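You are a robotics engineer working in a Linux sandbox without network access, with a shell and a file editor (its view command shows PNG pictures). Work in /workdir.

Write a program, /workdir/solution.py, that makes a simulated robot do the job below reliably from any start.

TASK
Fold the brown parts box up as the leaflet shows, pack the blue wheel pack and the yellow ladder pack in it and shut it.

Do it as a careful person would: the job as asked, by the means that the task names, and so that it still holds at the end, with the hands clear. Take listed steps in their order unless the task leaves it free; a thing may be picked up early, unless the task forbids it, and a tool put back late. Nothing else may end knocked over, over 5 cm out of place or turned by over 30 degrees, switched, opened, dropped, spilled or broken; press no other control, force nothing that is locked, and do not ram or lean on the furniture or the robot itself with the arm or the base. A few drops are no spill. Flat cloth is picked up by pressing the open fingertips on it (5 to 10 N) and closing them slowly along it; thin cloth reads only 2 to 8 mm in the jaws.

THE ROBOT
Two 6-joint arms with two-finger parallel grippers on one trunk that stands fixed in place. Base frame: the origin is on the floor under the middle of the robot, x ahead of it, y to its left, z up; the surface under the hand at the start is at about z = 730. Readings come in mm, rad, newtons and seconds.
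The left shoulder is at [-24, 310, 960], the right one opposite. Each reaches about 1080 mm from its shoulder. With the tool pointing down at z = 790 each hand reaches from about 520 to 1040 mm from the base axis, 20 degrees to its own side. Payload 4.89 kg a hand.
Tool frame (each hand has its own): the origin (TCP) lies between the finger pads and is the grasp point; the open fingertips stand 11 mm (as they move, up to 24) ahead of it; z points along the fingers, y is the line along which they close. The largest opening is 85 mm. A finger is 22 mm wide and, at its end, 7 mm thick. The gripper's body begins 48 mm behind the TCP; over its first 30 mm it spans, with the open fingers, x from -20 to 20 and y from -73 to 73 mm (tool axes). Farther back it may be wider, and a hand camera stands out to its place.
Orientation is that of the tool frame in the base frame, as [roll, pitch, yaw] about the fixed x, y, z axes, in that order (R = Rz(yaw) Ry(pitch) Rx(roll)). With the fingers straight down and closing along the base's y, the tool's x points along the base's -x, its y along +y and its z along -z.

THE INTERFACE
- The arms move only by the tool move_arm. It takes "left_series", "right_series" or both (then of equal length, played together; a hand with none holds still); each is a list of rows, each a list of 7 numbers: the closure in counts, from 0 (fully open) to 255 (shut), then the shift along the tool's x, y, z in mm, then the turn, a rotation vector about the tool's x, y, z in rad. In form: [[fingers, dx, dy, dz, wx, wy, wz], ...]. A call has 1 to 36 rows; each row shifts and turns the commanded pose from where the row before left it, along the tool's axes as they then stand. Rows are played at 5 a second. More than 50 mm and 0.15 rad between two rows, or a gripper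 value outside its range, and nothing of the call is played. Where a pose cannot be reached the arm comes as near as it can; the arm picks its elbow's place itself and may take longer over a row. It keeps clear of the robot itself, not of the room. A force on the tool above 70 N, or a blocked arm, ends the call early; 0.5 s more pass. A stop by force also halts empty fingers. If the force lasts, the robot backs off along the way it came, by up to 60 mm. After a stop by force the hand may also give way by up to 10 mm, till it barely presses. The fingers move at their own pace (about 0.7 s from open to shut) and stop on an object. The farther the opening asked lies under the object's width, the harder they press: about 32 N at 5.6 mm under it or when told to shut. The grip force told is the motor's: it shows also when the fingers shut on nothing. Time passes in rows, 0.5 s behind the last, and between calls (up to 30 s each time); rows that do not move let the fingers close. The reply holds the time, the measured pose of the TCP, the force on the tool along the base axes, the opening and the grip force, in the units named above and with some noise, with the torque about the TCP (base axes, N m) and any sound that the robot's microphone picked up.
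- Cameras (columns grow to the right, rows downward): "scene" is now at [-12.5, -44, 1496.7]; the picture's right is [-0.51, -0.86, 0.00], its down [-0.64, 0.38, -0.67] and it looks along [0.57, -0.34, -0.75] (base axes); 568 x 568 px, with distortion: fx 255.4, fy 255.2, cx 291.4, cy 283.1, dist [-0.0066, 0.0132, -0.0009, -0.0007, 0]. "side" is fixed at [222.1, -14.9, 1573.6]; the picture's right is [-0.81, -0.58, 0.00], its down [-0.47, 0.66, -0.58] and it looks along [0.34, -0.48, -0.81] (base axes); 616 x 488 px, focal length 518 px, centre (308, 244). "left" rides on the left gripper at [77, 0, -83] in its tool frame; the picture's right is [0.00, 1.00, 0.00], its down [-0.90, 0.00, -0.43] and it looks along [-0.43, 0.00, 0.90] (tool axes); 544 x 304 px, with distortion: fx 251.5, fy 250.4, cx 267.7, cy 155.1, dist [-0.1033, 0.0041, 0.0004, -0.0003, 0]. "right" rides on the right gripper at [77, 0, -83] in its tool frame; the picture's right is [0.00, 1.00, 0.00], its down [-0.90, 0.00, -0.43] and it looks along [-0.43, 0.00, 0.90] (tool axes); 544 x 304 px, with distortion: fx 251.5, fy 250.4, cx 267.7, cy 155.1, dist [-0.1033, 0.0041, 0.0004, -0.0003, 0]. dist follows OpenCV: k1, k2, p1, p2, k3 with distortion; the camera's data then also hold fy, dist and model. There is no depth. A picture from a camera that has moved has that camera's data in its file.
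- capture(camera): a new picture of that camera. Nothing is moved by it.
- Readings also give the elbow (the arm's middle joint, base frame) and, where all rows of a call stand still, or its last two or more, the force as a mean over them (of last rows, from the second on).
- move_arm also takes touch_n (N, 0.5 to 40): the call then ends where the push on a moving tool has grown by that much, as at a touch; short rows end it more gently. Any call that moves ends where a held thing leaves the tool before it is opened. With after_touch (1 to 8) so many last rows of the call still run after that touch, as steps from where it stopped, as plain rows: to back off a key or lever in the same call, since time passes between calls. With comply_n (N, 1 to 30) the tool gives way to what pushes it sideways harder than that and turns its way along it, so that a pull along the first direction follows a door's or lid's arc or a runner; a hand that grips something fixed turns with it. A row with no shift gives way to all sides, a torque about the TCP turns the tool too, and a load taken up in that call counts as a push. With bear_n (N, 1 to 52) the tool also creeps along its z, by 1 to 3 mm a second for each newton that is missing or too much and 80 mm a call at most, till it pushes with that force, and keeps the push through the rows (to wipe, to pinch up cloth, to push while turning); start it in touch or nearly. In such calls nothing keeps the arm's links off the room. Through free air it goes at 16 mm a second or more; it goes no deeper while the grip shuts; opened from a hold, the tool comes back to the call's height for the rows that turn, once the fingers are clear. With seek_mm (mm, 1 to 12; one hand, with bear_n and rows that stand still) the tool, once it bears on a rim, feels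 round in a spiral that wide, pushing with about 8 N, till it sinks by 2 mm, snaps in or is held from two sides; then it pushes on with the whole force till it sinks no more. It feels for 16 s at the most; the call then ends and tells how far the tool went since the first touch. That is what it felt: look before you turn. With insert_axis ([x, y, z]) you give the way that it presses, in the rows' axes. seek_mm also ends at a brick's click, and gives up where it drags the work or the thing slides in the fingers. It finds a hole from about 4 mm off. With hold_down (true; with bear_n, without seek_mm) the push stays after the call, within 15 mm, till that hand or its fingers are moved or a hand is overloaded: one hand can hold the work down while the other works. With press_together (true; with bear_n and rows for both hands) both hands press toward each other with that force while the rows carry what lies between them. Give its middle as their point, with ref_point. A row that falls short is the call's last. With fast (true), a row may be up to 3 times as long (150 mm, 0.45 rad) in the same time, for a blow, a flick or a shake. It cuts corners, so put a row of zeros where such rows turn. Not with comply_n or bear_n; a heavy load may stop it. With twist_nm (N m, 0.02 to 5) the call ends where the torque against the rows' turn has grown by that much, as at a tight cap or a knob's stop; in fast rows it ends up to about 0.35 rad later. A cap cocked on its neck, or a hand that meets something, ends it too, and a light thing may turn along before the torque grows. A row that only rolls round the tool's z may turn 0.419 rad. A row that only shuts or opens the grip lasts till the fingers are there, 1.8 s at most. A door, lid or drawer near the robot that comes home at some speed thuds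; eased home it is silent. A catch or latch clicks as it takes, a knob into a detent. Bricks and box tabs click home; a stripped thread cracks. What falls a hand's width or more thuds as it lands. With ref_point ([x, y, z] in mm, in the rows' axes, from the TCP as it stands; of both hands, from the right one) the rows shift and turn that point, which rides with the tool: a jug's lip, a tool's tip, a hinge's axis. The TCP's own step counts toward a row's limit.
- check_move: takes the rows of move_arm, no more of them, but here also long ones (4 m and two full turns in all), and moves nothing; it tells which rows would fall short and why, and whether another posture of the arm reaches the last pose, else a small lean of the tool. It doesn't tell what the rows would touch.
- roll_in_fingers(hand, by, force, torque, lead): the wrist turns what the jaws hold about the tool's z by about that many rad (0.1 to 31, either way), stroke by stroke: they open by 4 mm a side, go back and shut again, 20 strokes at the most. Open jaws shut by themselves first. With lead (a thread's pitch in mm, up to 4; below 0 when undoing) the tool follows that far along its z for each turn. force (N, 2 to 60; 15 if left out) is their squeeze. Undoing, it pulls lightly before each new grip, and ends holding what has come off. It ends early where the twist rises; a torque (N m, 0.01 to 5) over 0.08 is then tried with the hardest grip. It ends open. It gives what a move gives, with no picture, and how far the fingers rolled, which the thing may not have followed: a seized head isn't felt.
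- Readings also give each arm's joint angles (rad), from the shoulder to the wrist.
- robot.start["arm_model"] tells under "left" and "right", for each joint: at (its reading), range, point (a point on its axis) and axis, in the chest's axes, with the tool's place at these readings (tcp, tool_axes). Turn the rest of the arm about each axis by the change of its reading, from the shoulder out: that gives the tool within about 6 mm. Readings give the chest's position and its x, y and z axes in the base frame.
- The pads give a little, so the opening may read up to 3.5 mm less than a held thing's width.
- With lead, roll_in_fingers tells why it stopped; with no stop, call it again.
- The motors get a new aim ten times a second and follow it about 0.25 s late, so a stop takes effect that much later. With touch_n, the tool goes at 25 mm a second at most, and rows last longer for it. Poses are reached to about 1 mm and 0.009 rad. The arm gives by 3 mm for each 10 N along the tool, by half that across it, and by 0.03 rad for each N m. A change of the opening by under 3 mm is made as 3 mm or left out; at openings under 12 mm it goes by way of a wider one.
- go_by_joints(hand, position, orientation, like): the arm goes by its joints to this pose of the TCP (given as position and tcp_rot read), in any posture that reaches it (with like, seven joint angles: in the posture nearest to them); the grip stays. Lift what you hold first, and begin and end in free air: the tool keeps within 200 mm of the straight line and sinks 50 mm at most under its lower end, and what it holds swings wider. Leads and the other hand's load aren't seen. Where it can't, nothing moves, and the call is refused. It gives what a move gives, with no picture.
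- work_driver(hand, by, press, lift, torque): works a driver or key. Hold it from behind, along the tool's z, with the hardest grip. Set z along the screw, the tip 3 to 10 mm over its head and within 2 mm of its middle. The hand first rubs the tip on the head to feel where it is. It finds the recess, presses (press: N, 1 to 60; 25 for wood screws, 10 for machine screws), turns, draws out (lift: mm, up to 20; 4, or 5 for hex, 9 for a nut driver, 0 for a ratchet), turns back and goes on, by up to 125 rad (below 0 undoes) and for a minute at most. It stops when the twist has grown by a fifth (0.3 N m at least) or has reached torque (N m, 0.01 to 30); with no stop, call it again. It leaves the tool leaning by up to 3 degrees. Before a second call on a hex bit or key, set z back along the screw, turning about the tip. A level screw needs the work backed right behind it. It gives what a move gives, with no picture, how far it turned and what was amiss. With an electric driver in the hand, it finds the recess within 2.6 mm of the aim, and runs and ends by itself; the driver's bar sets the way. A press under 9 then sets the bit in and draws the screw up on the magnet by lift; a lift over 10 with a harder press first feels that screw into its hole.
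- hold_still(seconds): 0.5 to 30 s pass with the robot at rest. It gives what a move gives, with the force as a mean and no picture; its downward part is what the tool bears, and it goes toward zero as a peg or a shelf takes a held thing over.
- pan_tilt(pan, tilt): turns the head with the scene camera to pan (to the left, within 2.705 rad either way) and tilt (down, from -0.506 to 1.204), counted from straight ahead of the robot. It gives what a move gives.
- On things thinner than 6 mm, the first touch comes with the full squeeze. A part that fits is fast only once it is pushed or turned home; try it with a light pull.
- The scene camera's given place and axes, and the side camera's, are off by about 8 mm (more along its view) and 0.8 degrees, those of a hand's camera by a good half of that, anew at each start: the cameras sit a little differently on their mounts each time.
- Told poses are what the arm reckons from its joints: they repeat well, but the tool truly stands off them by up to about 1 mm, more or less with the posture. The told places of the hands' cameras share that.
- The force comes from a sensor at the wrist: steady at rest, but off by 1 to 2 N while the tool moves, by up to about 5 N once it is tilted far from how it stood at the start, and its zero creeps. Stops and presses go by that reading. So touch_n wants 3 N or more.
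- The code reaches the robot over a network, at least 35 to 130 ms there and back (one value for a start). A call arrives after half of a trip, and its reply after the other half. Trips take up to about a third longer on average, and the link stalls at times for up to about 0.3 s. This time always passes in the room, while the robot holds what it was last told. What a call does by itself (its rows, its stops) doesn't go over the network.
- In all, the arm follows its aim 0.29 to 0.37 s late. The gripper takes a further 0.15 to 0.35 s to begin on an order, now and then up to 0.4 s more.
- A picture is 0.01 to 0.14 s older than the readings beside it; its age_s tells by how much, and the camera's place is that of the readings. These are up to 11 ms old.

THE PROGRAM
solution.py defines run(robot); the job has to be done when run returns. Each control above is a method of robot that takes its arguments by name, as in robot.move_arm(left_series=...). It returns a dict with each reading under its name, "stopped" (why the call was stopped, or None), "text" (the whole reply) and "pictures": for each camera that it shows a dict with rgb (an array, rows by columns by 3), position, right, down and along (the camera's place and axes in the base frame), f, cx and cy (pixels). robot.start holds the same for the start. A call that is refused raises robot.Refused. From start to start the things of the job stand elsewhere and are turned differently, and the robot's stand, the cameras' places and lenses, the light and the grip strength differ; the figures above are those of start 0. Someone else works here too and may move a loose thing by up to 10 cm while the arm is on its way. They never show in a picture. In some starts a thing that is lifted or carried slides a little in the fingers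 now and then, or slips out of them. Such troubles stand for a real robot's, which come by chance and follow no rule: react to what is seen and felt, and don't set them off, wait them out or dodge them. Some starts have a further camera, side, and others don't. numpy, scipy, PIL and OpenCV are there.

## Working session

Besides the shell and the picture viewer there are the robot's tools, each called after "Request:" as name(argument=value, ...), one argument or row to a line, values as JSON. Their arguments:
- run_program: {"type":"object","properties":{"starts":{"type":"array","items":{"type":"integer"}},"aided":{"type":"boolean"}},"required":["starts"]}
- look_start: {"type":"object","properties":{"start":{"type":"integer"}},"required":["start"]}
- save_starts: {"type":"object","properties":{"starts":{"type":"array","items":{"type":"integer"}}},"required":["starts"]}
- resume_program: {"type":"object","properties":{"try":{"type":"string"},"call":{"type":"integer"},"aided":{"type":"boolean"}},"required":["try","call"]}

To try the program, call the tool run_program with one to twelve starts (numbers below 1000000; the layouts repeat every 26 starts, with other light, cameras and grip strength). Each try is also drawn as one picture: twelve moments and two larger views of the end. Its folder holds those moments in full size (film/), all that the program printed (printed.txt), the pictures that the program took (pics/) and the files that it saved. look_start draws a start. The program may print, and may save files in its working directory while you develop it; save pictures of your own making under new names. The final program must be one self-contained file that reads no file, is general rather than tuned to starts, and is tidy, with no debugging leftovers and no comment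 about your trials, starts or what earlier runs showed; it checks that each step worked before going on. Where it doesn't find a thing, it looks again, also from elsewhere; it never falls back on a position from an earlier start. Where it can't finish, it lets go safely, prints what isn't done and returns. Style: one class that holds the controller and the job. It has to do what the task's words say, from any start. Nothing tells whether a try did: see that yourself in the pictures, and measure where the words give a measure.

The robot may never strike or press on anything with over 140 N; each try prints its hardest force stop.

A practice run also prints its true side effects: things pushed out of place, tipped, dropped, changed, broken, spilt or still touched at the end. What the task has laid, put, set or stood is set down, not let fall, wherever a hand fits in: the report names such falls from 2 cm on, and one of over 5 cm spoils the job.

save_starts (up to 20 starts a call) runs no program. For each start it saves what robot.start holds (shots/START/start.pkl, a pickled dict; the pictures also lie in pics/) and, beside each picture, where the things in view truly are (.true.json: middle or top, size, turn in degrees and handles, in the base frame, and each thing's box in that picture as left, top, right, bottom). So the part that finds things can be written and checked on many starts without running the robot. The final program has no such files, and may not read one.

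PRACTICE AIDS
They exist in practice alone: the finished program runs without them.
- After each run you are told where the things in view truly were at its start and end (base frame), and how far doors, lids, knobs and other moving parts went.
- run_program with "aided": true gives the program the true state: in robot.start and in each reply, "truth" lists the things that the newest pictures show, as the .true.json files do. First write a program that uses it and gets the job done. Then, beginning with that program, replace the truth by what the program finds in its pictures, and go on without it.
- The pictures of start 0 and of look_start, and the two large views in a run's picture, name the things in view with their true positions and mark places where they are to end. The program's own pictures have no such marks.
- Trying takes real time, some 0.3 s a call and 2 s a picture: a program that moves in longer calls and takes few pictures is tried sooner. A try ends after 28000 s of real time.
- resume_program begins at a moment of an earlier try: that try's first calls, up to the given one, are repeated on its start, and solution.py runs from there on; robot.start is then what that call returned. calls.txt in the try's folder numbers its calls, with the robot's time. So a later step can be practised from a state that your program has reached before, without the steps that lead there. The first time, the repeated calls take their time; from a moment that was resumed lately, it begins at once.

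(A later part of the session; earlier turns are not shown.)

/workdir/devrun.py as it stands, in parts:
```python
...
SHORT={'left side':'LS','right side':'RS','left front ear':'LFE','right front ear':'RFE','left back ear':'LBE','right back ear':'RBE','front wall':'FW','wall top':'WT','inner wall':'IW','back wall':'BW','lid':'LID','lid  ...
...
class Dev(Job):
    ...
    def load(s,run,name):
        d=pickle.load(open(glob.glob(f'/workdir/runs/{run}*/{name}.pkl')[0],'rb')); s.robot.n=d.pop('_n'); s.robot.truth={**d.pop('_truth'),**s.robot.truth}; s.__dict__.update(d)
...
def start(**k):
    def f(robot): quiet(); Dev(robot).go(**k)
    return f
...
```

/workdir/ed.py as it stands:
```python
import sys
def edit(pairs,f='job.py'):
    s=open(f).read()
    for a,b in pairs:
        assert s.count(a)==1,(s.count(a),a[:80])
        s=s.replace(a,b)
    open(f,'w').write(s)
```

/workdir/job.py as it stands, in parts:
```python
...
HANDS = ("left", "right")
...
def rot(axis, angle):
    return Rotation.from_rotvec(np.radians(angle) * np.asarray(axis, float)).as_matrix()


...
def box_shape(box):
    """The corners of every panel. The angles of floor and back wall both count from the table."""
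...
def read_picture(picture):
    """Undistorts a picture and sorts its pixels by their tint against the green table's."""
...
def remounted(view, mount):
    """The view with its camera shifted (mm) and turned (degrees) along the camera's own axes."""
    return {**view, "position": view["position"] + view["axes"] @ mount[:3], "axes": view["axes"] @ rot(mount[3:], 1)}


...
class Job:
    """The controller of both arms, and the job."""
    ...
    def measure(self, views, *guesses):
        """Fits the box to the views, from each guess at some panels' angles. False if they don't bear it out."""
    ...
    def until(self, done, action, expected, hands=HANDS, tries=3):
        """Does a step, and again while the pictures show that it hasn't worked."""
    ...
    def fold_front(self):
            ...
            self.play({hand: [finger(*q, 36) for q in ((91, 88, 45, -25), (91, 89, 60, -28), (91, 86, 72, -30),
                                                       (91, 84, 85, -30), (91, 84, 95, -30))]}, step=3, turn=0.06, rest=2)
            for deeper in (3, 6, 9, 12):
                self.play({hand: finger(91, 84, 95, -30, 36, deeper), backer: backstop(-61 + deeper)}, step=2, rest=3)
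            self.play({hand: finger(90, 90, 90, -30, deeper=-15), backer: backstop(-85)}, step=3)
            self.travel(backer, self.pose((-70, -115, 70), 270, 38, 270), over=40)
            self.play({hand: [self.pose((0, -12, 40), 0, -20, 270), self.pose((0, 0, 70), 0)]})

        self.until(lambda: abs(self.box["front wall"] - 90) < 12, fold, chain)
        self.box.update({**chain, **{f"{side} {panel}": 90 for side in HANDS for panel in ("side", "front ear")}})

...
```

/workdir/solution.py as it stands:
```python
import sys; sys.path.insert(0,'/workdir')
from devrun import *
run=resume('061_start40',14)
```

```bash
cd /workdir && cat runs/064_start40/log.txt | cut -c1-200; sed -i 's/start40/start70/' solution.py
```

```text
248 t610 pack yellow ok seen 338 clash 0.04 pitch 0 err[ 0.9  0.8 -2.6] 0.1 tilt0 at[386. 240.  17.]
252 t617 pack yellow ok seen 389 clash 0.03 pitch 3 err[ 0.2  1.  -0.2] 0.5 tilt0 at[386. 240.  17.]
258 t629 pack yellow ok seen 331 clash 0.04 pitch -3 err[ 1.3  1.  -2.2] 1.1 tilt0 at[382. 270.  17.]
262 t636 pack yellow ok seen 387 clash 0.03 pitch 3 err[ 0.3  2.3 -0.3] 0.4 tilt0 at[382. 270.  17.]
270 t651 pack yellow ok seen 534 clash 0.01 pitch -1 err[ 0.6  1.5 -1.3] -0.6 tilt0 at[ 3. -6. 64.]
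270 t651 measure True err(0.1,1.5,0.5,-0.2) seen 643 clash 0.002
278 t666 look err(-0.7,0.1,0.5,-0.2) seen 1422 clash 0.004
282 t674 pack yellow ok seen 452 clash 0.04 pitch 1 err[0.6 0.  3.5] 0.0 tilt0 at[ 2. -6. 11.]
292 t695 look err(-0.7,0.2,0.5,-0.3) seen 1434 clash 0.004
296 t703 pack yellow ok seen 456 clash 0.03 pitch 6 err[0.  0.8 7.5] -0.7 tilt0 at[  3. -22.  11.]
301 t711 pack blue ok seen 318 clash 0.03 pitch 1 err[-1.4  1.1  3.3] -0.1 tilt0 at[389. 329.  17.]
311 t728 pack blue ok seen 392 clash 0.03 pitch 0 err[-0.9 -0.2  2.9] -0.6 tilt0 at[380. 299.  17.]
315 t736 pack blue ok seen 426 clash 0.02 pitch 2 err[ 0.3 -0.6  1.9] -0.3 tilt0 at[380. 299.  17.]
323 t750 pack blue ok seen 325 clash 0.02 pitch 5 err[1.5 1.1 0.7] -0.3 tilt0 at[-0. 28. 64.]
323 t750 measure True err(-1.3,1.3,0.5,-0.3) seen 467 clash 0.000
331 t765 look err(-1.0,0.5,0.5,-0.2) seen 1446 clash 0.005
335 t773 pack blue ok seen 417 clash 0.02 pitch -0 err[0.8 0.8 0.7] -0.3 tilt0 at[ 1. 28. 11.]
345 t793 look err(-0.9,0.5,0.5,-0.2) seen 1416 clash 0.004
349 t801 pack blue ok seen 424 clash 0.03 pitch 1 err[-0.3  0.8  1.7] 0.0 tilt0 at[ 2. 19. 11.]
350 t802 == 15 pack both packs
374 t869 look err(-1.3,0.1,0.5,-0.1) seen 826 clash 0.002 BW=86/87 LID=93/93 FL=86/87
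374 t869 == 16 shut the lid
LFE=90 LS=89 IW=98 WT=81 FW=89 LBE=89 RS=90 RBE=89 RFE=90 BW=87 RW=90 LID=93 LW=90 FL=87
```

Request:
resume_program(
  try="061_start70",
  call=254,
  aided=true,
)

```text
start 70: the program ran to its end; ended at 885 s after 110 calls; force stops 0; side effects: none; picture: runs/065_start70/film.png
truly, at the start (base frame, mm): brown parts box middle [638.0, 221.0, 731.0], turned 27.0 degrees; blue wheel pack middle [839.0, -114.0, 747.0], turned 144.0 degrees; brown parts box inside top [637.0, 223.0, 733.0], turned 27.0 degrees; yellow ladder pack middle [892.0, -41.0, 747.0], turned 144.0 degrees; brown parts box right back ear middle [693.0, 342.0, 731.0], turned to 0.0 degrees (shut 90.0, open 0.0); brown parts box back wall middle [601.0, 296.0, 731.0], turned to -0.0 degrees (shut 90.0, open 0.0); brown parts box right lid wing middle [647.0, 410.0, 731.0], turned to 0.0 degrees (shut 90.0, open 0.0); brown parts box right side middle [730.0, 268.0, 731.0], turned to 0.0 degrees (shut 90.0, open 0.0); brown parts box lid middle [565.0, 365.0, 731.0], turned to -0.0 degrees (shut 90.0, open 0.0); brown parts box left back ear middle [509.0, 249.0, 731.0], turned to 0.0 degrees (shut 90.0, open 0.0); brown parts box lid flap middle [532.0, 431.0, 731.0], turned to 0.0 degrees (shut 90.0, open 0.0); brown parts box left lid wing middle [481.0, 326.0, 731.0], turned to 0.0 degrees (shut 90.0, open 0.0); brown parts box right front ear middle [769.0, 192.0, 731.0], turned to -0.0 degrees (shut 90.0, open 0.0); brown parts box front wall middle [676.0, 147.0, 731.0], turned to -0.0 degrees (shut 90.0, open 0.0); brown parts box left side middle [546.0, 175.0, 731.0], turned to 0.0 degrees (shut 90.0, open 0.0); brown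 parts box wall top middle [687.0, 125.0, 731.0], turned to -0.0 degrees (shut 90.0, open 0.0)
truly, at the end (base frame, mm): brown parts box middle [603.0, 174.0, 731.0], turned -85.0 degrees; blue wheel pack middle [580.0, 173.0, 741.0], turned -84.0 degrees; brown parts box inside top [605.0, 174.0, 733.0], turned -85.0 degrees; yellow ladder pack middle [627.0, 176.0, 741.0], turned -86.0 degrees; brown parts box left lid wing middle [602.0, 251.0, 757.0], turned to 90.8 degrees (shut 90.0, open 0.0); brown parts box right lid wing middle [614.0, 98.0, 757.0], turned to 89.7 degrees (shut 90.0, open 0.0); brown parts box left side middle [597.0, 255.0, 753.0], turned to 90.2 degrees (shut 90.0, open 0.0); brown parts box right side middle [610.0, 93.0, 753.0], turned to 89.7 degrees (shut 90.0, open 0.0); brown parts box left back ear middle [657.0, 236.0, 753.0], turned to 89.4 degrees (shut 90.0, open 0.0); brown parts box right back ear middle [666.0, 122.0, 753.0], turned to 89.3 degrees (shut 90.0, open 0.0); brown parts box lid middle [610.0, 175.0, 773.0], turned to 94.3 degrees (shut 90.0, open 0.0); brown parts box left front ear middle [541.0, 224.0, 753.0], turned to 89.5 degrees (shut 90.0, open 0.0); brown parts box right front ear middle [549.0, 115.0, 753.0], turned to 89.5 degrees (shut 90.0, open 0.0); brown parts box wall top middle [545.0, 170.0, 775.0], turned to 81.1 degrees (shut 90.0, open 0.0); brown parts box back wall middle [666.0, 179.0, 753.0], turned to 87.1 degrees (shut 90.0, open 0.0); brown parts box lid flap middle [553.0, 170.0, 755.0], turned to 85.3 degrees (shut 90.0, open 0.0)
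truly, parts that move: brown parts box right back ear turns from 90 (shut) to 0 (open) degrees: 0 at the start, -76.7 to 164.1 on the way, 89.3 at the end; brown parts box back wall turns from 90 (shut) to 0 (open) degrees: -0 at the start, -0.9 to 90.6 on the way, 87.1 at the end; brown parts box right lid wing turns from 90 (shut) to 0 (open) degrees: 0 at the start, 0 to 170.8 on the way, 89.7 at the end; brown parts box right side turns from 90 (shut) to 0 (open) degrees: 0 at the start, 0 to 160.3 on the way, 89.7 at the end; brown parts box lid turns from 90 (shut) to 0 (open) degrees: -0 at the start, -0.3 to 94.3 on the way, 94.3 at the end; brown parts box left back ear turns from 90 (shut) to 0 (open) degrees: 0 at the start, -78.9 to 160.8 on the way, 89.4 at the end; brown parts box lid flap turns from 90 (shut) to 0 (open) degrees: 0 at the start, 0 to 108.9 on the way, 85.3 at the end; brown parts box left lid wing turns from 90 (shut) to 0 (open) degrees: 0 at the start, 0 to 172 on the way, 90.8 at the end
```

```bash
cd /workdir && cp job.py job_v4.py && cat > solution.py <<'E'
import sys; sys.path.insert(0,'/workdir')
from devrun import *
run=start()
E
```

```text
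(no output)
```

Request:
run_program(
  starts=[47,48,49,51,69,52],
  aided=true,
)

```text
start 47: the program ran to its end; ended at 932 s after 378 calls; force stops 0; side effects: none; picture: runs/066_start47/film.png
truly, at the start (base frame, mm): brown parts box middle [677.0, 141.0, 731.0], turned 115.0 degrees; blue wheel pack middle [958.0, -70.0, 747.0], turned 56.0 degrees; brown parts box inside top [675.0, 141.0, 733.0], turned 115.0 degrees; yellow ladder pack middle [1032.0, -120.0, 747.0], turned 56.0 degrees; brown parts box right side middle [633.0, 235.0, 731.0], turned to -0.0 degrees (shut 90.0, open 0.0); brown parts box right front ear middle [711.0, 271.0, 731.0], turned to -0.0 degrees (shut 90.0, open 0.0); brown parts box right back ear middle [558.0, 200.0, 731.0], turned to 0.0 degrees (shut 90.0, open 0.0); brown parts box right lid wing middle [489.0, 156.0, 731.0], turned to 0.0 degrees (shut 90.0, open 0.0); brown parts box front wall middle [752.0, 177.0, 731.0], turned to -0.0 degrees (shut 90.0, open 0.0); brown parts box left lid wing middle [567.0, -12.0, 731.0], turned to 0.0 degrees (shut 90.0, open 0.0); brown parts box back wall middle [601.0, 106.0, 731.0], turned to -0.0 degrees (shut 90.0, open 0.0); brown parts box wall top middle [775.0, 187.0, 731.0], turned to 0.0 degrees (shut 90.0, open 0.0); brown parts box inner wall middle [797.0, 197.0, 731.0], turned to 0.0 degrees (shut 90.0, open 0.0); brown parts box left back ear middle [645.0, 13.0, 731.0], turned to 0.0 degrees (shut 90.0, open 0.0); brown parts box lid middle [531.0, 73.0, 731.0], turned to -0.0 degrees (shut 90.0, open 0.0); brown parts box lid flap middle [464.0, 42.0, 731.0], turned to -0.0 degrees (shut 90.0, open 0.0)
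truly, at the end (base frame, mm): brown parts box middle [634.0, 162.0, 731.0], turned -81.0 degrees; blue wheel pack middle [617.0, 155.0, 741.0], turned 97.0 degrees; brown parts box inside top [635.0, 162.0, 733.0], turned -81.0 degrees; yellow ladder pack middle [659.0, 163.0, 741.0], turned 98.0 degrees; brown parts box right lid wing middle [651.0, 87.0, 756.0], turned to 90.0 degrees (shut 90.0, open 0.0); brown parts box left lid wing middle [626.0, 239.0, 756.0], turned to 90.3 degrees (shut 90.0, open 0.0); brown parts box right side middle [647.0, 81.0, 753.0], turned to 90.1 degrees (shut 90.0, open 0.0); brown parts box left side middle [621.0, 242.0, 753.0], turned to 89.6 degrees (shut 90.0, open 0.0); brown parts box right back ear middle [700.0, 115.0, 753.0], turned to 89.4 degrees (shut 90.0, open 0.0); brown parts box left back ear middle [682.0, 228.0, 753.0], turned to 89.3 degrees (shut 90.0, open 0.0); brown parts box lid middle [641.0, 163.0, 772.0], turned to 95.1 degrees (shut 90.0, open 0.0); brown parts box right front ear middle [585.0, 99.0, 753.0], turned to 89.5 degrees (shut 90.0, open 0.0); brown parts box left front ear middle [567.0, 206.0, 753.0], turned to 89.5 degrees (shut 90.0, open 0.0); brown parts box wall top middle [576.0, 153.0, 775.0], turned to 81.4 degrees (shut 90.0, open 0.0); brown parts box back wall middle [696.0, 172.0, 753.0], turned to 87.2 degrees (shut 90.0, open 0.0); brown parts box lid flap middle [584.0, 154.0, 753.0], turned to 84.4 degrees (shut 90.0, open 0.0)
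truly, parts that move: brown parts box right side turns from 90 (shut) to 0 (open) degrees: -0 at the start, -0 to 160.6 on the way, 90.1 at the end; brown parts box right front ear turns from 90 (shut) to 0 (open) degrees: -0 at the start, -77.7 to 148.9 on the way, 89.5 at the end; brown parts box right back ear turns from 90 (shut) to 0 (open) degrees: 0 at the start, -77.6 to 161.9 on the way, 89.4 at the end; brown parts box right lid wing turns from 90 (shut) to 0 (open) degrees: 0 at the start, 0 to 172 on the way, 90 at the end; brown parts box front wall turns from 90 (shut) to 0 (open) degrees: -0 at the start, -0 to 91.4 on the way, 89.4 at the end; brown parts box left lid wing turns from 90 (shut) to 0 (open) degrees: 0 at the start, 0 to 172 on the way, 90.3 at the end; brown parts box back wall turns from 90 (shut) to 0 (open) degrees: -0 at the start, -0.9 to 90.6 on the way, 87.2 at the end; brown parts box wall top turns from 90 (shut) to 0 (open) degrees: 0 at the start, 0 to 97.2 on the way, 81.4 at the end

start 48: the program ran to its end; ended at 560 s after 227 calls; force stops 0; side effects: none; picture: runs/066_start48/film.png
truly, at the start (base frame, mm): brown parts box middle [778.0, 45.0, 731.0], turned 7.0 degrees; blue wheel pack middle [1011.0, -258.0, 747.0], turned -156.0 degrees; brown parts box inside top [778.0, 46.0, 733.0], turned 7.0 degrees; yellow ladder pack middle [974.0, -176.0, 747.0], turned -156.0 degrees; brown parts box left front ear middle [686.0, -52.0, 731.0], turned to -0.0 degrees (shut 90.0, open 0.0); brown parts box left back ear middle [667.0, 115.0, 731.0], turned to 0.0 degrees (shut 90.0, open 0.0); brown parts box left lid wing middle [667.0, 197.0, 731.0], turned to 0.0 degrees (shut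 90.0, open 0.0); brown parts box inner wall middle [794.0, -87.0, 731.0], turned to 0.0 degrees (shut 90.0, open 0.0); brown parts box wall top middle [791.0, -63.0, 731.0], turned to -0.0 degrees (shut 90.0, open 0.0); brown parts box left side middle [676.0, 33.0, 731.0], turned to 0.0 degrees (shut 90.0, open 0.0); brown parts box front wall middle [788.0, -38.0, 731.0], turned to -0.0 degrees (shut 90.0, open 0.0); brown parts box lid middle [760.0, 205.0, 731.0], turned to -0.0 degrees (shut 90.0, open 0.0); brown parts box back wall middle [769.0, 127.0, 731.0], turned to -0.0 degrees (shut 90.0, open 0.0); brown parts box lid flap middle [751.0, 278.0, 731.0], turned to 0.0 degrees (shut 90.0, open 0.0); brown parts box right front ear middle [891.0, -28.0, 731.0], turned to -0.0 degrees (shut 90.0, open 0.0); brown parts box right lid wing middle [851.0, 218.0, 731.0], turned to 0.0 degrees (shut 90.0, open 0.0)
truly, at the end (base frame, mm): brown parts box middle [747.0, 150.0, 731.0], turned -78.0 degrees; blue wheel pack middle [1011.0, -258.0, 747.0], turned -156.0 degrees; brown parts box inside top [749.0, 150.0, 733.0], turned -78.0 degrees; yellow ladder pack middle [974.0, -176.0, 747.0], turned -156.0 degrees; brown parts box right back ear middle [842.0, 71.0, 753.0], turned to -38.0 degrees (shut 90.0, open 0.0); brown parts box left back ear middle [803.0, 261.0, 753.0], turned to -38.7 degrees (shut 90.0, open 0.0); brown parts box right side middle [763.0, 70.0, 753.0], turned to 89.4 degrees (shut 90.0, open 0.0); brown parts box left side middle [730.0, 230.0, 753.0], turned to 88.6 degrees (shut 90.0, open 0.0); brown parts box right front ear middle [701.0, 84.0, 753.0], turned to 89.5 degrees (shut 90.0, open 0.0); brown parts box left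 front ear middle [679.0, 192.0, 754.0], turned to 89.5 degrees (shut 90.0, open 0.0); brown parts box wall top middle [690.0, 138.0, 775.0], turned to 80.3 degrees (shut 90.0, open 0.0); brown parts box left lid wing middle [889.0, 274.0, 732.0], turned to 0.8 degrees (shut 90.0, open 0.0); brown parts box right lid wing middle [926.0, 92.0, 732.0], turned to 0.8 degrees (shut 90.0, open 0.0); brown parts box inner wall middle [693.0, 139.0, 754.0], turned to 98.6 degrees (shut 90.0, open 0.0); brown parts box front wall middle [686.0, 137.0, 753.0], turned to 89.4 degrees (shut 90.0, open 0.0); brown parts box back wall middle [828.0, 167.0, 731.0], turned to 0.0 degrees (shut 90.0, open 0.0)
truly, parts that move: brown parts box left front ear turns from 90 (shut) to 0 (open) degrees: -0 at the start, -78.6 to 145.4 on the way, 89.5 at the end; brown parts box left back ear turns from 90 (shut) to 0 (open) degrees: 0 at the start, -78.5 to 1 on the way, -38.7 at the end; brown parts box left lid wing turns from 90 (shut) to 0 (open) degrees: 0 at the start, 0 to 1.2 on the way, 0.8 at the end; brown parts box inner wall turns from 90 (shut) to 0 (open) degrees: 0 at the start, 0 to 108.5 on the way, 98.6 at the end; brown parts box wall top turns from 90 (shut) to 0 (open) degrees: -0 at the start, -0 to 97 on the way, 80.3 at the end; brown parts box left side turns from 90 (shut) to 0 (open) degrees: 0 at the start, 0 to 160.9 on the way, 88.6 at the end; brown parts box front wall turns from 90 (shut) to 0 (open) degrees: -0 at the start, -0 to 91.1 on the way, 89.4 at the end; brown parts box lid turns from 90 (shut) to 0 (open) degrees: -0 at the start, -0.4 to 0.1 on the way, 0 at the end

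start 49: the program ran to its end; ended at 527 s after 227 calls; force stops 0; side effects: none; picture: runs/066_start49/film.png
truly, at the start (base frame, mm): brown parts box middle [710.0, 114.0, 731.0], turned -5.0 degrees; blue wheel pack middle [973.0, 59.0, 747.0], turned -6.0 degrees; brown parts box inside top [710.0, 116.0, 733.0], turned -5.0 degrees; yellow ladder pack middle [964.0, -31.0, 747.0], turned -6.0 degrees; brown parts box lid middle [724.0, 275.0, 731.0], turned to -0.0 degrees (shut 90.0, open 0.0); brown parts box lid flap middle [731.0, 348.0, 731.0], turned to 0.0 degrees (shut 90.0, open 0.0); brown parts box left lid wing middle [632.0, 286.0, 731.0], turned to 0.0 degrees (shut 90.0, open 0.0); brown parts box back wall middle [717.0, 197.0, 731.0], turned to -0.0 degrees (shut 90.0, open 0.0); brown parts box left back ear middle [615.0, 206.0, 731.0], turned to 0.0 degrees (shut 90.0, open 0.0); brown parts box right lid wing middle [817.0, 269.0, 731.0], turned to 0.0 degrees (shut 90.0, open 0.0); brown parts box right back ear middle [820.0, 188.0, 731.0], turned to 0.0 degrees (shut 90.0, open 0.0); brown parts box left side middle [607.0, 124.0, 731.0], turned to 0.0 degrees (shut 90.0, open 0.0); brown parts box right side middle [813.0, 105.0, 731.0], turned to 0.0 degrees (shut 90.0, open 0.0); brown parts box left front ear middle [600.0, 38.0, 731.0], turned to -0.0 degrees (shut 90.0, open 0.0); brown parts box inner wall middle [698.0, -18.0, 731.0], turned to 0.0 degrees (shut 90.0, open 0.0); brown parts box wall top middle [701.0, 7.0, 731.0], turned to -0.0 degrees (shut 90.0, open 0.0)
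truly, at the end (base frame, mm): brown parts box middle [693.0, 229.0, 731.0], turned -64.0 degrees; blue wheel pack middle [973.0, 59.0, 747.0], turned -6.0 degrees; brown parts box inside top [694.0, 230.0, 733.0], turned -64.0 degrees; yellow ladder pack middle [964.0, -31.0, 747.0], turned -6.0 degrees; brown parts box left back ear middle [720.0, 350.0, 753.0], turned to -38.1 degrees (shut 90.0, open 0.0); brown parts box right back ear middle [805.0, 176.0, 753.0], turned to -37.7 degrees (shut 90.0, open 0.0); brown parts box right side middle [729.0, 156.0, 753.0], turned to 89.2 degrees (shut 90.0, open 0.0); brown parts box left side middle [657.0, 303.0, 753.0], turned to 88.6 degrees (shut 90.0, open 0.0); brown parts box right front ear middle [664.0, 154.0, 753.0], turned to 89.5 degrees (shut 90.0, open 0.0); brown parts box left front ear middle [616.0, 253.0, 754.0], turned to 89.5 degrees (shut 90.0, open 0.0); brown parts box wall top middle [640.0, 203.0, 775.0], turned to 80.6 degrees (shut 90.0, open 0.0); brown parts box left lid wing middle [799.0, 384.0, 732.0], turned to 0.8 degrees (shut 90.0, open 0.0); brown parts box inner wall middle [644.0, 205.0, 754.0], turned to 98.3 degrees (shut 90.0, open 0.0); brown parts box right lid wing middle [881.0, 218.0, 732.0], turned to 0.6 degrees (shut 90.0, open 0.0); brown parts box front wall middle [637.0, 202.0, 753.0], turned to 89.4 degrees (shut 90.0, open 0.0); brown parts box back wall middle [768.0, 266.0, 731.0], turned to 0.0 degrees (shut 90.0, open 0.0)
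truly, parts that move: brown parts box lid turns from 90 (shut) to 0 (open) degrees: -0 at the start, -0.3 to 0.1 on the way, 0 at the end; brown parts box lid flap turns from 90 (shut) to 0 (open) degrees: 0 at the start, 0 to 0 on the way, 0 at the end; brown parts box left lid wing turns from 90 (shut) to 0 (open) degrees: 0 at the start, 0 to 1 on the way, 0.8 at the end; brown parts box back wall turns from 90 (shut) to 0 (open) degrees: -0 at the start, -0.9 to 2.5 on the way, 0 at the end; brown parts box left back ear turns from 90 (shut) to 0 (open) degrees: 0 at the start, -78.4 to 1 on the way, -38.1 at the end; brown parts box right lid wing turns from 90 (shut) to 0 (open) degrees: 0 at the start, 0 to 0.8 on the way, 0.6 at the end; brown parts box right back ear turns from 90 (shut) to 0 (open) degrees: 0 at the start, -77.9 to 0.8 on the way, -37.7 at the end; brown parts box left side turns from 90 (shut) to 0 (open) degrees: 0 at the start, 0 to 160.8 on the way, 88.6 at the end

start 51: the program ran to its end; ended at 928 s after 390 calls; force stops 0; side effects: none; picture: runs/066_start51/film.png
truly, at the start (base frame, mm): brown parts box middle [642.0, 89.0, 731.0], turned 97.0 degrees; blue wheel pack middle [960.0, -26.0, 747.0], turned -11.0 degrees; brown parts box inside top [640.0, 89.0, 733.0], turned 97.0 degrees; yellow ladder pack middle [943.0, -114.0, 747.0], turned -11.0 degrees; brown parts box right side middle [629.0, 191.0, 731.0], turned to -0.0 degrees (shut 90.0, open 0.0); brown parts box right back ear middle [547.0, 181.0, 731.0], turned to 0.0 degrees (shut 90.0, open 0.0); brown parts box right front ear middle [714.0, 201.0, 731.0], turned to -0.0 degrees (shut 90.0, open 0.0); brown parts box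 right lid wing middle [468.0, 161.0, 731.0], turned to 0.0 degrees (shut 90.0, open 0.0); brown parts box back wall middle [559.0, 79.0, 731.0], turned to -0.0 degrees (shut 90.0, open 0.0); brown parts box front wall middle [725.0, 99.0, 731.0], turned to -0.0 degrees (shut 90.0, open 0.0); brown parts box wall top middle [749.0, 102.0, 731.0], turned to -0.0 degrees (shut 90.0, open 0.0); brown parts box lid middle [482.0, 69.0, 731.0], turned to -0.0 degrees (shut 90.0, open 0.0); brown parts box inner wall middle [774.0, 105.0, 731.0], turned to -0.0 degrees (shut 90.0, open 0.0); brown parts box left lid wing middle [490.0, -23.0, 731.0], turned to 0.0 degrees (shut 90.0, open 0.0); brown parts box left back ear middle [573.0, -23.0, 731.0], turned to 0.0 degrees (shut 90.0, open 0.0); brown parts box lid flap middle [409.0, 60.0, 731.0], turned to -0.0 degrees (shut 90.0, open 0.0)
truly, at the end (base frame, mm): brown parts box middle [585.0, 161.0, 731.0], turned -78.0 degrees; blue wheel pack middle [603.0, 163.0, 741.0], turned 104.0 degrees; brown parts box inside top [586.0, 161.0, 733.0], turned -78.0 degrees; yellow ladder pack middle [562.0, 156.0, 741.0], turned 104.0 degrees; brown parts box left lid wing middle [573.0, 237.0, 755.0], turned to 90.3 degrees (shut 90.0, open 0.0); brown parts box left side middle [567.0, 241.0, 753.0], turned to 89.9 degrees (shut 90.0, open 0.0); brown parts box right lid wing middle [606.0, 87.0, 755.0], turned to 90.2 degrees (shut 90.0, open 0.0); brown parts box right side middle [602.0, 81.0, 753.0], turned to 89.8 degrees (shut 90.0, open 0.0); brown parts box left back ear middle [630.0, 229.0, 753.0], turned to 89.3 degrees (shut 90.0, open 0.0); brown parts box right back ear middle [654.0, 117.0, 753.0], turned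 to 89.3 degrees (shut 90.0, open 0.0); brown parts box lid middle [591.0, 162.0, 771.0], turned to 96.1 degrees (shut 90.0, open 0.0); brown parts box left front ear middle [516.0, 202.0, 753.0], turned to 89.5 degrees (shut 90.0, open 0.0); brown parts box right front ear middle [539.0, 95.0, 753.0], turned to 89.5 degrees (shut 90.0, open 0.0); brown parts box wall top middle [527.0, 148.0, 775.0], turned to 81.9 degrees (shut 90.0, open 0.0); brown parts box back wall middle [646.0, 174.0, 753.0], turned to 87.3 degrees (shut 90.0, open 0.0); brown parts box inner wall middle [531.0, 149.0, 754.0], turned to 97.1 degrees (shut 90.0, open 0.0)
truly, parts that move: brown parts box right side turns from 90 (shut) to 0 (open) degrees: -0 at the start, -0 to 160.4 on the way, 89.8 at the end; brown parts box right back ear turns from 90 (shut) to 0 (open) degrees: 0 at the start, -76.9 to 162.4 on the way, 89.3 at the end; brown parts box right front ear turns from 90 (shut) to 0 (open) degrees: -0 at the start, -77 to 146.6 on the way, 89.5 at the end; brown parts box right lid wing turns from 90 (shut) to 0 (open) degrees: 0 at the start, 0 to 172 on the way, 90.2 at the end; brown parts box back wall turns from 90 (shut) to 0 (open) degrees: -0 at the start, -1 to 91.5 on the way, 87.3 at the end; brown parts box front wall turns from 90 (shut) to 0 (open) degrees: -0 at the start, -0 to 90.9 on the way, 89.4 at the end; brown parts box wall top turns from 90 (shut) to 0 (open) degrees: -0 at the start, -0 to 97.5 on the way, 81.9 at the end; brown parts box lid turns from 90 (shut) to 0 (open) degrees: -0 at the start, -0.3 to 96.1 on the way, 96.1 at the end

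start 69: the program ran to its end; ended at 543 s after 227 calls; force stops 0; side effects: none; picture: runs/066_start69/film.png
truly, at the start (base frame, mm): brown parts box middle [726.0, 82.0, 731.0], turned -28.0 degrees; blue wheel pack middle [1030.0, -55.0, 747.0], turned -11.0 degrees; brown parts box inside top [727.0, 84.0, 733.0], turned -28.0 degrees; yellow ladder pack middle [1013.0, -144.0, 747.0], turned -11.0 degrees; brown parts box left lid wing middle [721.0, 271.0, 731.0], turned to 0.0 degrees (shut 90.0, open 0.0); brown parts box left back ear middle [674.0, 204.0, 731.0], turned to 0.0 degrees (shut 90.0, open 0.0); brown parts box lid middle [802.0, 225.0, 731.0], turned to -0.0 degrees (shut 90.0, open 0.0); brown parts box left side middle [635.0, 131.0, 731.0], turned to 0.0 degrees (shut 90.0, open 0.0); brown parts box lid flap middle [836.0, 290.0, 731.0], turned to 0.0 degrees (shut 90.0, open 0.0); brown parts box back wall middle [765.0, 156.0, 731.0], turned to -0.0 degrees (shut 90.0, open 0.0); brown parts box left front ear middle [595.0, 55.0, 731.0], turned to -0.0 degrees (shut 90.0, open 0.0); brown parts box right lid wing middle [885.0, 184.0, 731.0], turned to 0.0 degrees (shut 90.0, open 0.0); brown parts box right back ear middle [856.0, 107.0, 731.0], turned to 0.0 degrees (shut 90.0, open 0.0)
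truly, at the end (base frame, mm): brown parts box middle [748.0, 165.0, 731.0], turned -75.0 degrees; blue wheel pack middle [1030.0, -55.0, 747.0], turned -11.0 degrees; brown parts box inside top [749.0, 165.0, 733.0], turned -75.0 degrees; yellow ladder pack middle [1013.0, -144.0, 747.0], turned -11.0 degrees; brown parts box left back ear middle [797.0, 279.0, 753.0], turned to -38.4 degrees (shut 90.0, open 0.0); brown parts box right back ear middle [848.0, 92.0, 753.0], turned to -37.8 degrees (shut 90.0, open 0.0); brown parts box left side middle [726.0, 244.0, 753.0], turned to 88.7 degrees (shut 90.0, open 0.0); brown parts box right side middle [769.0, 86.0, 753.0], turned to 89.3 degrees (shut 90.0, open 0.0); brown parts box left front ear middle [677.0, 202.0, 754.0], turned to 89.5 degrees (shut 90.0, open 0.0); brown parts box right front ear middle [706.0, 96.0, 753.0], turned to 89.5 degrees (shut 90.0, open 0.0); brown parts box wall top middle [691.0, 149.0, 775.0], turned to 81.1 degrees (shut 90.0, open 0.0); brown parts box left lid wing middle [881.0, 297.0, 732.0], turned to 0.3 degrees (shut 90.0, open 0.0); brown parts box right lid wing middle [930.0, 118.0, 732.0], turned to 0.5 degrees (shut 90.0, open 0.0); brown parts box inner wall middle [695.0, 150.0, 754.0], turned to 97.9 degrees (shut 90.0, open 0.0); brown parts box front wall middle [688.0, 148.0, 753.0], turned to 89.4 degrees (shut 90.0, open 0.0); brown parts box back wall middle [828.0, 186.0, 732.0], turned to 0.0 degrees (shut 90.0, open 0.0)
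truly, parts that move: brown parts box left lid wing turns from 90 (shut) to 0 (open) degrees: 0 at the start, 0 to 0.4 on the way, 0.3 at the end; brown parts box left back ear turns from 90 (shut) to 0 (open) degrees: 0 at the start, -78.7 to 1 on the way, -38.4 at the end; brown parts box lid turns from 90 (shut) to 0 (open) degrees: -0 at the start, -0.2 to -0 on the way, -0 at the end; brown parts box left side turns from 90 (shut) to 0 (open) degrees: 0 at the start, 0 to 160.9 on the way, 88.7 at the end; brown parts box lid flap turns from 90 (shut) to 0 (open) degrees: 0 at the start, 0 to 0 on the way, 0 at the end; brown parts box back wall turns from 90 (shut) to 0 (open) degrees: -0 at the start, -0.9 to 2.6 on the way, 0 at the end; brown parts box left front ear turns from 90 (shut) to 0 (open) degrees: -0 at the start, -78.8 to 147.9 on the way, 89.5 at the end; brown parts box right lid wing turns from 90 (shut) to 0 (open) degrees: 0 at the start, 0 to 0.6 on the way, 0.5 at the end

start 52: the program ran to its end; ended at 882 s after 362 calls; force stops 0; side effects: none; picture: runs/066_start52/film.png
truly, at the start (base frame, mm): brown parts box middle [587.0, -295.0, 731.0], turned -117.0 degrees; blue wheel pack middle [612.0, -705.0, 747.0], turned -146.0 degrees; brown parts box inside top [589.0, -296.0, 733.0], turned -117.0 degrees; yellow ladder pack middle [562.0, -630.0, 747.0], turned -146.0 degrees; brown parts box left front ear middle [559.0, -165.0, 731.0], turned to -0.0 degrees (shut 90.0, open 0.0); brown parts box left side middle [635.0, -204.0, 731.0], turned to 0.0 degrees (shut 90.0, open 0.0); brown parts box inner wall middle [469.0, -234.0, 731.0], turned to 0.0 degrees (shut 90.0, open 0.0); brown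 parts box wall top middle [491.0, -245.0, 731.0], turned to -0.0 degrees (shut 90.0, open 0.0); brown parts box front wall middle [513.0, -257.0, 731.0], turned to -0.0 degrees (shut 90.0, open 0.0); brown parts box left back ear middle [708.0, -242.0, 731.0], turned to 0.0 degrees (shut 90.0, open 0.0); spares project board middle [587.0, -668.0, 734.0], turned -146.0 degrees; brown parts box back wall middle [661.0, -334.0, 731.0], turned to -0.0 degrees (shut 90.0, open 0.0); brown parts box right front ear middle [464.0, -347.0, 731.0], turned to -0.0 degrees (shut 90.0, open 0.0)
truly, at the end (base frame, mm): brown parts box middle [530.0, -43.0, 731.0], turned -92.0 degrees; blue wheel pack middle [547.0, -44.0, 741.0], turned -92.0 degrees; brown parts box inside top [531.0, -43.0, 733.0], turned -92.0 degrees; yellow ladder pack middle [500.0, -43.0, 741.0], turned -90.0 degrees; brown parts box left lid wing middle [537.0, 34.0, 756.0], turned to 90.3 degrees (shut 90.0, open 0.0); brown parts box right lid wing middle [532.0, -120.0, 756.0], turned to 90.4 degrees (shut 90.0, open 0.0); brown parts box left side middle [533.0, 39.0, 753.0], turned to 89.5 degrees (shut 90.0, open 0.0); brown parts box right side middle [527.0, -124.0, 753.0], turned to 90.0 degrees (shut 90.0, open 0.0); brown parts box left back ear middle [590.0, 12.0, 753.0], turned to 89.4 degrees (shut 90.0, open 0.0); brown parts box right back ear middle [586.0, -102.0, 753.0], turned to 89.3 degrees (shut 90.0, open 0.0); brown parts box lid middle [537.0, -43.0, 772.0], turned to 95.0 degrees (shut 90.0, open 0.0); brown parts box left front ear middle [473.0, 14.0, 753.0], turned to 89.5 degrees (shut 90.0, open 0.0); brown parts box right front ear middle [469.0, -95.0, 753.0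], turned to 89.5 degrees (shut 90.0, open 0.0); brown parts box wall top middle [471.0, -41.0, 775.0], turned to 81.0 degrees (shut 90.0, open 0.0); brown parts box back wall middle [592.0, -45.0, 753.0], turned to 87.2 degrees (shut 90.0, open 0.0); brown parts box lid flap middle [479.0, -41.0, 753.0], turned to 84.5 degrees (shut 90.0, open 0.0)
truly, parts that move: brown parts box left front ear turns from 90 (shut) to 0 (open) degrees: -0 at the start, -77.9 to 148.5 on the way, 89.5 at the end; brown parts box left side turns from 90 (shut) to 0 (open) degrees: 0 at the start, 0 to 160.7 on the way, 89.5 at the end; brown parts box inner wall turns from 90 (shut) to 0 (open) degrees: 0 at the start, 0 to 109.7 on the way, 97.9 at the end; brown parts box wall top turns from 90 (shut) to 0 (open) degrees: -0 at the start, -0 to 97.5 on the way, 81 at the end; brown parts box front wall turns from 90 (shut) to 0 (open) degrees: -0 at the start, -0 to 91.1 on the way, 89.4 at the end; brown parts box left back ear turns from 90 (shut) to 0 (open) degrees: 0 at the start, -77.9 to 163.9 on the way, 89.4 at the end; brown parts box back wall turns from 90 (shut) to 0 (open) degrees: -0 at the start, -0.8 to 90.8 on the way, 87.2 at the end; brown parts box right front ear turns from 90 (shut) to 0 (open) degrees: -0 at the start, -78.8 to 141 on the way, 89.5 at the end
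```

```bash
cd /workdir && python summ.py 066 | cut -c1-330; tail -32 runs/066_start48/log.txt | cut -c1-170
```

```text
## 066_start47
   303 t764 pack yellow ok seen 412 clash 0.03 pitch -2 err[ 6.8  0.8 -8.9] 1.4 tilt0 at[342. 349.  17.]
  blanks 5 worst [1.6, 1.7, 0.5] 620 160 -84 0:6 cal(0.3,-1.7,0.2,-0.1) 2:59 3:77 4:95 5:109 6:123 FW=25/24 7:134 FW=90/90 8:163 click 9:167 10:182 11:196 12:209 13:244 BW=35/36 14:256 b b b(7,3) b b y(-2,-9) y y y y y 15:354 BW=86/87 LID=94/95 16:378 END FW=89 BW=87 LID=95 FL=84
## 066_start48
   STOPPED it doesn't stay as it is folded
  blanks 5 worst [0.7, 1.3, 0.5] 600 130 -86 0:6 cal(-0.1,0.2,0.2,-0.0) 2:57 3:75 4:93 5:107 6:121 FW=25/25 7:132 FW=130/90 click FW=130/89 FW=129/89 END FW=89 LID=0 BW=0 FL=0
## 066_start49
     ! 210 t499 fold:870 until:749  ['right hand out of reach, approached as far as the arm can: row 13 (row 13: joint 3 at its end (1 is at the shoulder); sh']
     ! 225 t526 travel:479 stand_by:536  ['right hand out of reach, approached as far as the arm can: row 4 (row 4: joint 3 at its end (1 is at the shoulder); shor']
   STOPPED it doesn't stay as it is folded
  blanks 5 worst [2.2, 0.9, 0.4] 560 170 -78 0:6 cal(-1.5,-0.6,0.3,-0.2) 2:57 3:75 4:93 5:107 6:121 FW=28/27 7:132 FW=132/90 click FW=132/89 FW=132/89 END LID=0 FL=0 BW=0 FW=89
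## 066_start51
  blanks 7 worst [2.9, 1.8, 0.9] 570 160 -79 0:6 cal(1.8,-0.9,0.8,0.7) 2:73 3:91 4:109 5:123 6:137 FW=22/22 7:148 FW=90/90 8:177 click 9:181 10:196 11:210 12:223 13:258 BW=34/36 LID=1/-0 14:270 y y y y y(5,8) b b b b b b b 15:366 BW=86/87 LID=94/96 16:390 END BW=87 FW=89 LID=96 FL=83
## 066_start52
  blanks 5 worst [1.8, 2.2, 0.7] 520 -50 -88 0:6 cal(-1.5,-1.3,0.6,0.3) 2:55 3:73 4:91 5:105 6:119 FW=27/28 7:130 FW=89/90 8:159 click 9:163 10:178 11:192 12:205 13:240 BW=36/36 14:252 y y y y y(5,9) b b b b b 15:338 BW=86/87 LID=94/95 16:362 END FW=89 BW=87 LID=95 FL=84
## 066_start69
   STOPPED it doesn't stay as it is folded
  blanks 5 worst [1.2, 1.1, 0.7] 610 130 -86 0:6 cal(0.1,0.0,0.3,0.1) 2:57 3:75 4:93 5:107 6:121 FW=27/28 7:132 FW=129/90 click FW=129/89 FW=130/89 END LID=-0 FL=0 BW=0 FW=89
3 t5 blank l 773 48 6 err(-4.5,3.8,0.5,-0.9) seen 349 clash 0.000
6 t5 work place 600 130 -86
6 t5 == 0 find the blank
  ! 13 t22 drag:719 lay_out:736 stopped in row 4 (left hand): the held thing left the tool; the commanded pose is now the  
15 t25 blank l 650 97 5 err(-4.5,6.9,-0.5,-1.3) seen 470 clash 0.002
  ! 23 t56 drag:719 lay_out:736 stopped in row 4 (left hand): the held thing left the tool; the commanded pose is now the  
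25 t60 blank l 588 136 -80 err(-5.9,0.1,-0.5,-0.6) seen 409 clash 0.001
33 t78 blank l 599 128 -86 err(-5.6,1.1,0.5,-0.5) seen 413 clash 0.000
33 t78 == 1 lay the blank within reach
57 t128 calib err(-0.1,0.2,0.2,-0.0) [-1.5 -2.6 11.4 -0.5  0.2 -0.2] [-2.  -0.4 -4.6  0.7 -0.1 -0.5]
57 t128 == 2 measure the blank
75 t174 look err(-0.7,0.1,0.2,0.0) seen 1705 clash 0.003 LS=88/87 LFE=-41/-39 LBE=-39/-39
75 t174 == 3 fold the left side up
93 t222 look err(-0.2,0.7,0.2,0.1) seen 1800 clash 0.003 RS=90/87 RFE=-43/-38 RBE=-39/-38
93 t222 == 4 fold the right side up
107 t261 look err(-0.3,0.2,0.2,0.0) seen 1803 clash 0.003 RFE=70/72 RS=87/83
107 t261 == 5 fold the right front ear in
121 t299 look err(0.3,0.6,0.2,0.1) seen 1676 clash 0.003 LFE=71/70 LS=83/82
121 t299 == 6 fold the left front ear in
132 t326 look err(0.5,0.1,-0.8,0.2) seen 1525 clash 0.005 FW=25/25
132 t326 == 7 crease the front wall
161 t403 look err(0.5,0.4,-0.8,0.5) seen 1389 clash 0.019 FW=130/90 WT=83/76 IW=151/103
  ! 184 t467 fold:876 until:749  ['heard: click, click']
194 t482 look err(-0.1,1.3,0.2,0.5) seen 1429 clash 0.019 FW=130/89 WT=79/80 IW=156/99
227 t560 look err(0.1,0.8,0.2,-0.3) seen 1319 clash 0.019 FW=129/89 WT=73/80 IW=160/99
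STOPPED it doesn't stay as it is folded
LFE=90 LBE=-39 LW=1 IW=99 WT=80 LS=89 FW=89 LID=0 BW=0 FL=0 RFE=90 RW=1 RBE=-38 RS=89
```

```bash
cd /workdir && cat t_meas.py | head -30; cat > t_front.py <<'E'
import sys,pickle,glob,numpy as np,time
from job import *
from devrun import SHORT
for d in sys.argv[1:]:
  for f in sorted(glob.glob(f'runs/{d}*')):
    try: cp=pickle.load(open(f+'/cp7.pkl','rb')); P=pickle.load(open(f+'/pics.pkl','rb'))
    except FileNotFoundError: continue
    P=[p for p in P if p[0]>cp['_n'] and p[1] in HANDS][:2]
    if len(P)<2: continue
    views=[remounted(read_picture(p[2]),cp['mounts'][p[1]]) for p in P]
    T={SHORT[n[16:]]:t['now'] for n,t in P[-1][3].items() if 'now' in t}
    out=[]
    for exp in ({"front wall":90,"wall top":80,"inner wall":100},{"front wall":90,"wall top":80,"inner wall":100,"left front ear":90,"right front ear":90}):
        j=Job.__new__(Job); j.box=dict(cp['box']); g=[exp,{k:j.box[k] for k in exp}]; j.box.update(exp); t=time.time()
        ok=j.measure(views,*g); b=P[-1][3]['brown parts box']; c=box_shape(j.box)[0].mean(0); e=rot(Z,-j.box['yaw'])@(c-b['centre'])
        out.append(f"{ok} {[round(j.box[k]) for k in exp]} c{j.box['clash']:.3f} e{e[:2].round(1)} {time.time()-t:.0f}s")
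    print(f[5:],[round(T.get(k,-1)) for k in('FW','WT','IW','LFE','RFE')],*out,sep=' | ')
E
python t_front.py 066 061 051_start43 2>&1 | cut -c1-220
```

```text
import pickle,glob,sys,numpy as np
from multiprocessing import Pool
import job as N, job_old as O
def one(d):
    out=[]
    try: P=pickle.load(open(d+'/pics.pkl','rb')); c=pickle.load(open(d+'/cp14.pkl','rb'))
    except Exception: return out
    L={int(l.split()[0]) for l in open(d+'/log.txt') if ' measure ' in l}
    for n,cam,p,T in P:
        if n in L and n>c['_n']:
            b=T['brown parts box']; r=[]
            for M in (O,N):
                v=M.remounted(M.read_picture(p),c['mounts'][cam]); f=M.fit(M.box_shape,c['box'],[v],M.BOX_STEPS)
                e=M.rot(M.Z,-f['yaw'])@(M.box_shape(f)[0].mean(0)-b['centre']); r.append([e[0],e[1],M.wrap(f['yaw']-b['yaw']),f['seen'],f['clash']])
            out.append((d[-11:],n,np.array(r)))
    return out
if __name__=='__main__':
    np.set_printoptions(precision=2,suppress=True,linewidth=200)
    R=sum(Pool(2).map(one,sorted(glob.glob('runs/0[5-9]*_start*'))),[]); A=np.array([r[2] for r in R]); print(len(A))
    for i in (0,1): print('rms',np.sqrt((A[:,i,:3]**2).mean(0)),'max',abs(A[:,i,:3]).max(0),'minseen',np.sort(A[:,i,3])[:4],'clash',np.sort(A[:,i,4])[-3:])
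066_start47 | [90, 76, 103, 90, 90] | True [90, 83, 100] c0.014 e[ 0.4 -0.8] 1s | True [90, 82, 100, 90, 90] c0.008 e[ 0.4 -0.9] 1s
066_start48 | [90, 76, 103, 90, 90] | True [130, 83, 151] c0.019 e[0.5 0.4] 1s | True [130, 81, 152, 85, 83] c0.010 e[0.5 0.4] 1s
066_start49 | [90, 76, 102, 90, 90] | True [132, 85, 152] c0.013 e[-1.6 -0.4] 1s | True [90, 81, 100, 90, 90] c0.010 e[-1.6 -0.5] 1s
066_start51 | [90, 77, 102, 90, 90] | True [90, 82, 100] c0.014 e[ 1.9 -0.6] 1s | True [90, 82, 100, 90, 85] c0.009 e[ 1.8 -0.8] 1s
066_start52 | [90, 76, 103, 90, 90] | True [89, 85, 100] c0.014 e[-1.6 -1.4] 1s | True [89, 83, 100, 90, 90] c0.009 e[-1.6 -1.6] 1s
066_start69 | [90, 76, 102, 90, 90] | True [129, 84, 146] c0.012 e[0.5 0.5] 1s | True [90, 80, 100, 90, 90] c0.008 e[0.5 0.5] 1s
061_start38 | [90, 75, 104, 90, 90] | True [89, 82, 100] c0.017 e[-2.  -0.6] 1s | True [91, 11, 176, 88, 86] c0.011 e[-2.  -0.7] 1s
061_start40 | [90, 78, 101, 90, 90] | True [90, 82, 100] c0.018 e[-0.9  0.7] 1s | True [90, 82, 100, 90, 90] c0.011 e[-0.9  0.6] 1s
061_start41 | [90, 76, 103, 90, 90] | True [90, 96, 100] c0.017 e[-0.6  1.6] 1s | True [90, 95, 100, 90, 84] c0.010 e[-0.6  1.5] 1s
061_start42 | [90, 76, 102, 90, 90] | True [90, 82, 100] c0.016 e[ 0.8 -2.5] 1s | True [90, 82, 100, 90, 90] c0.011 e[ 0.8 -2.6] 1s
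061_start46 | [90, 77, 102, 90, 90] | True [91, 13, 99] c0.016 e[ 1.3 -0.4] 1s | True [91, 12, 97, 88, 86] c0.010 e[ 1.3 -0.6] 1s
061_start70 | [89, 80, 99, 90, 90] | True [90, 81, 100] c0.010 e[ 0.7 -1. ] 1s | True [90, 81, 100, 90, 90] c0.007 e[ 0.7 -1.1] 1s
051_start43 | [52, 33, 70, 84, 84] | True [51, 45, 59] c0.007 e[0.2 1.2] 1s | True [44, 75, 29, 90, 90] c0.009 e[0.2 1. ] 1s
```

```bash
cd /workdir && python - <<'E'
from ed import edit
edit([('self.until(lambda: abs(self.box["front wall"] - 90) < 12, fold, chain)','self.until(lambda: self.box["front wall"] > 78, fold, chain)')],'job.py')
E
```

```text
(no output)
```

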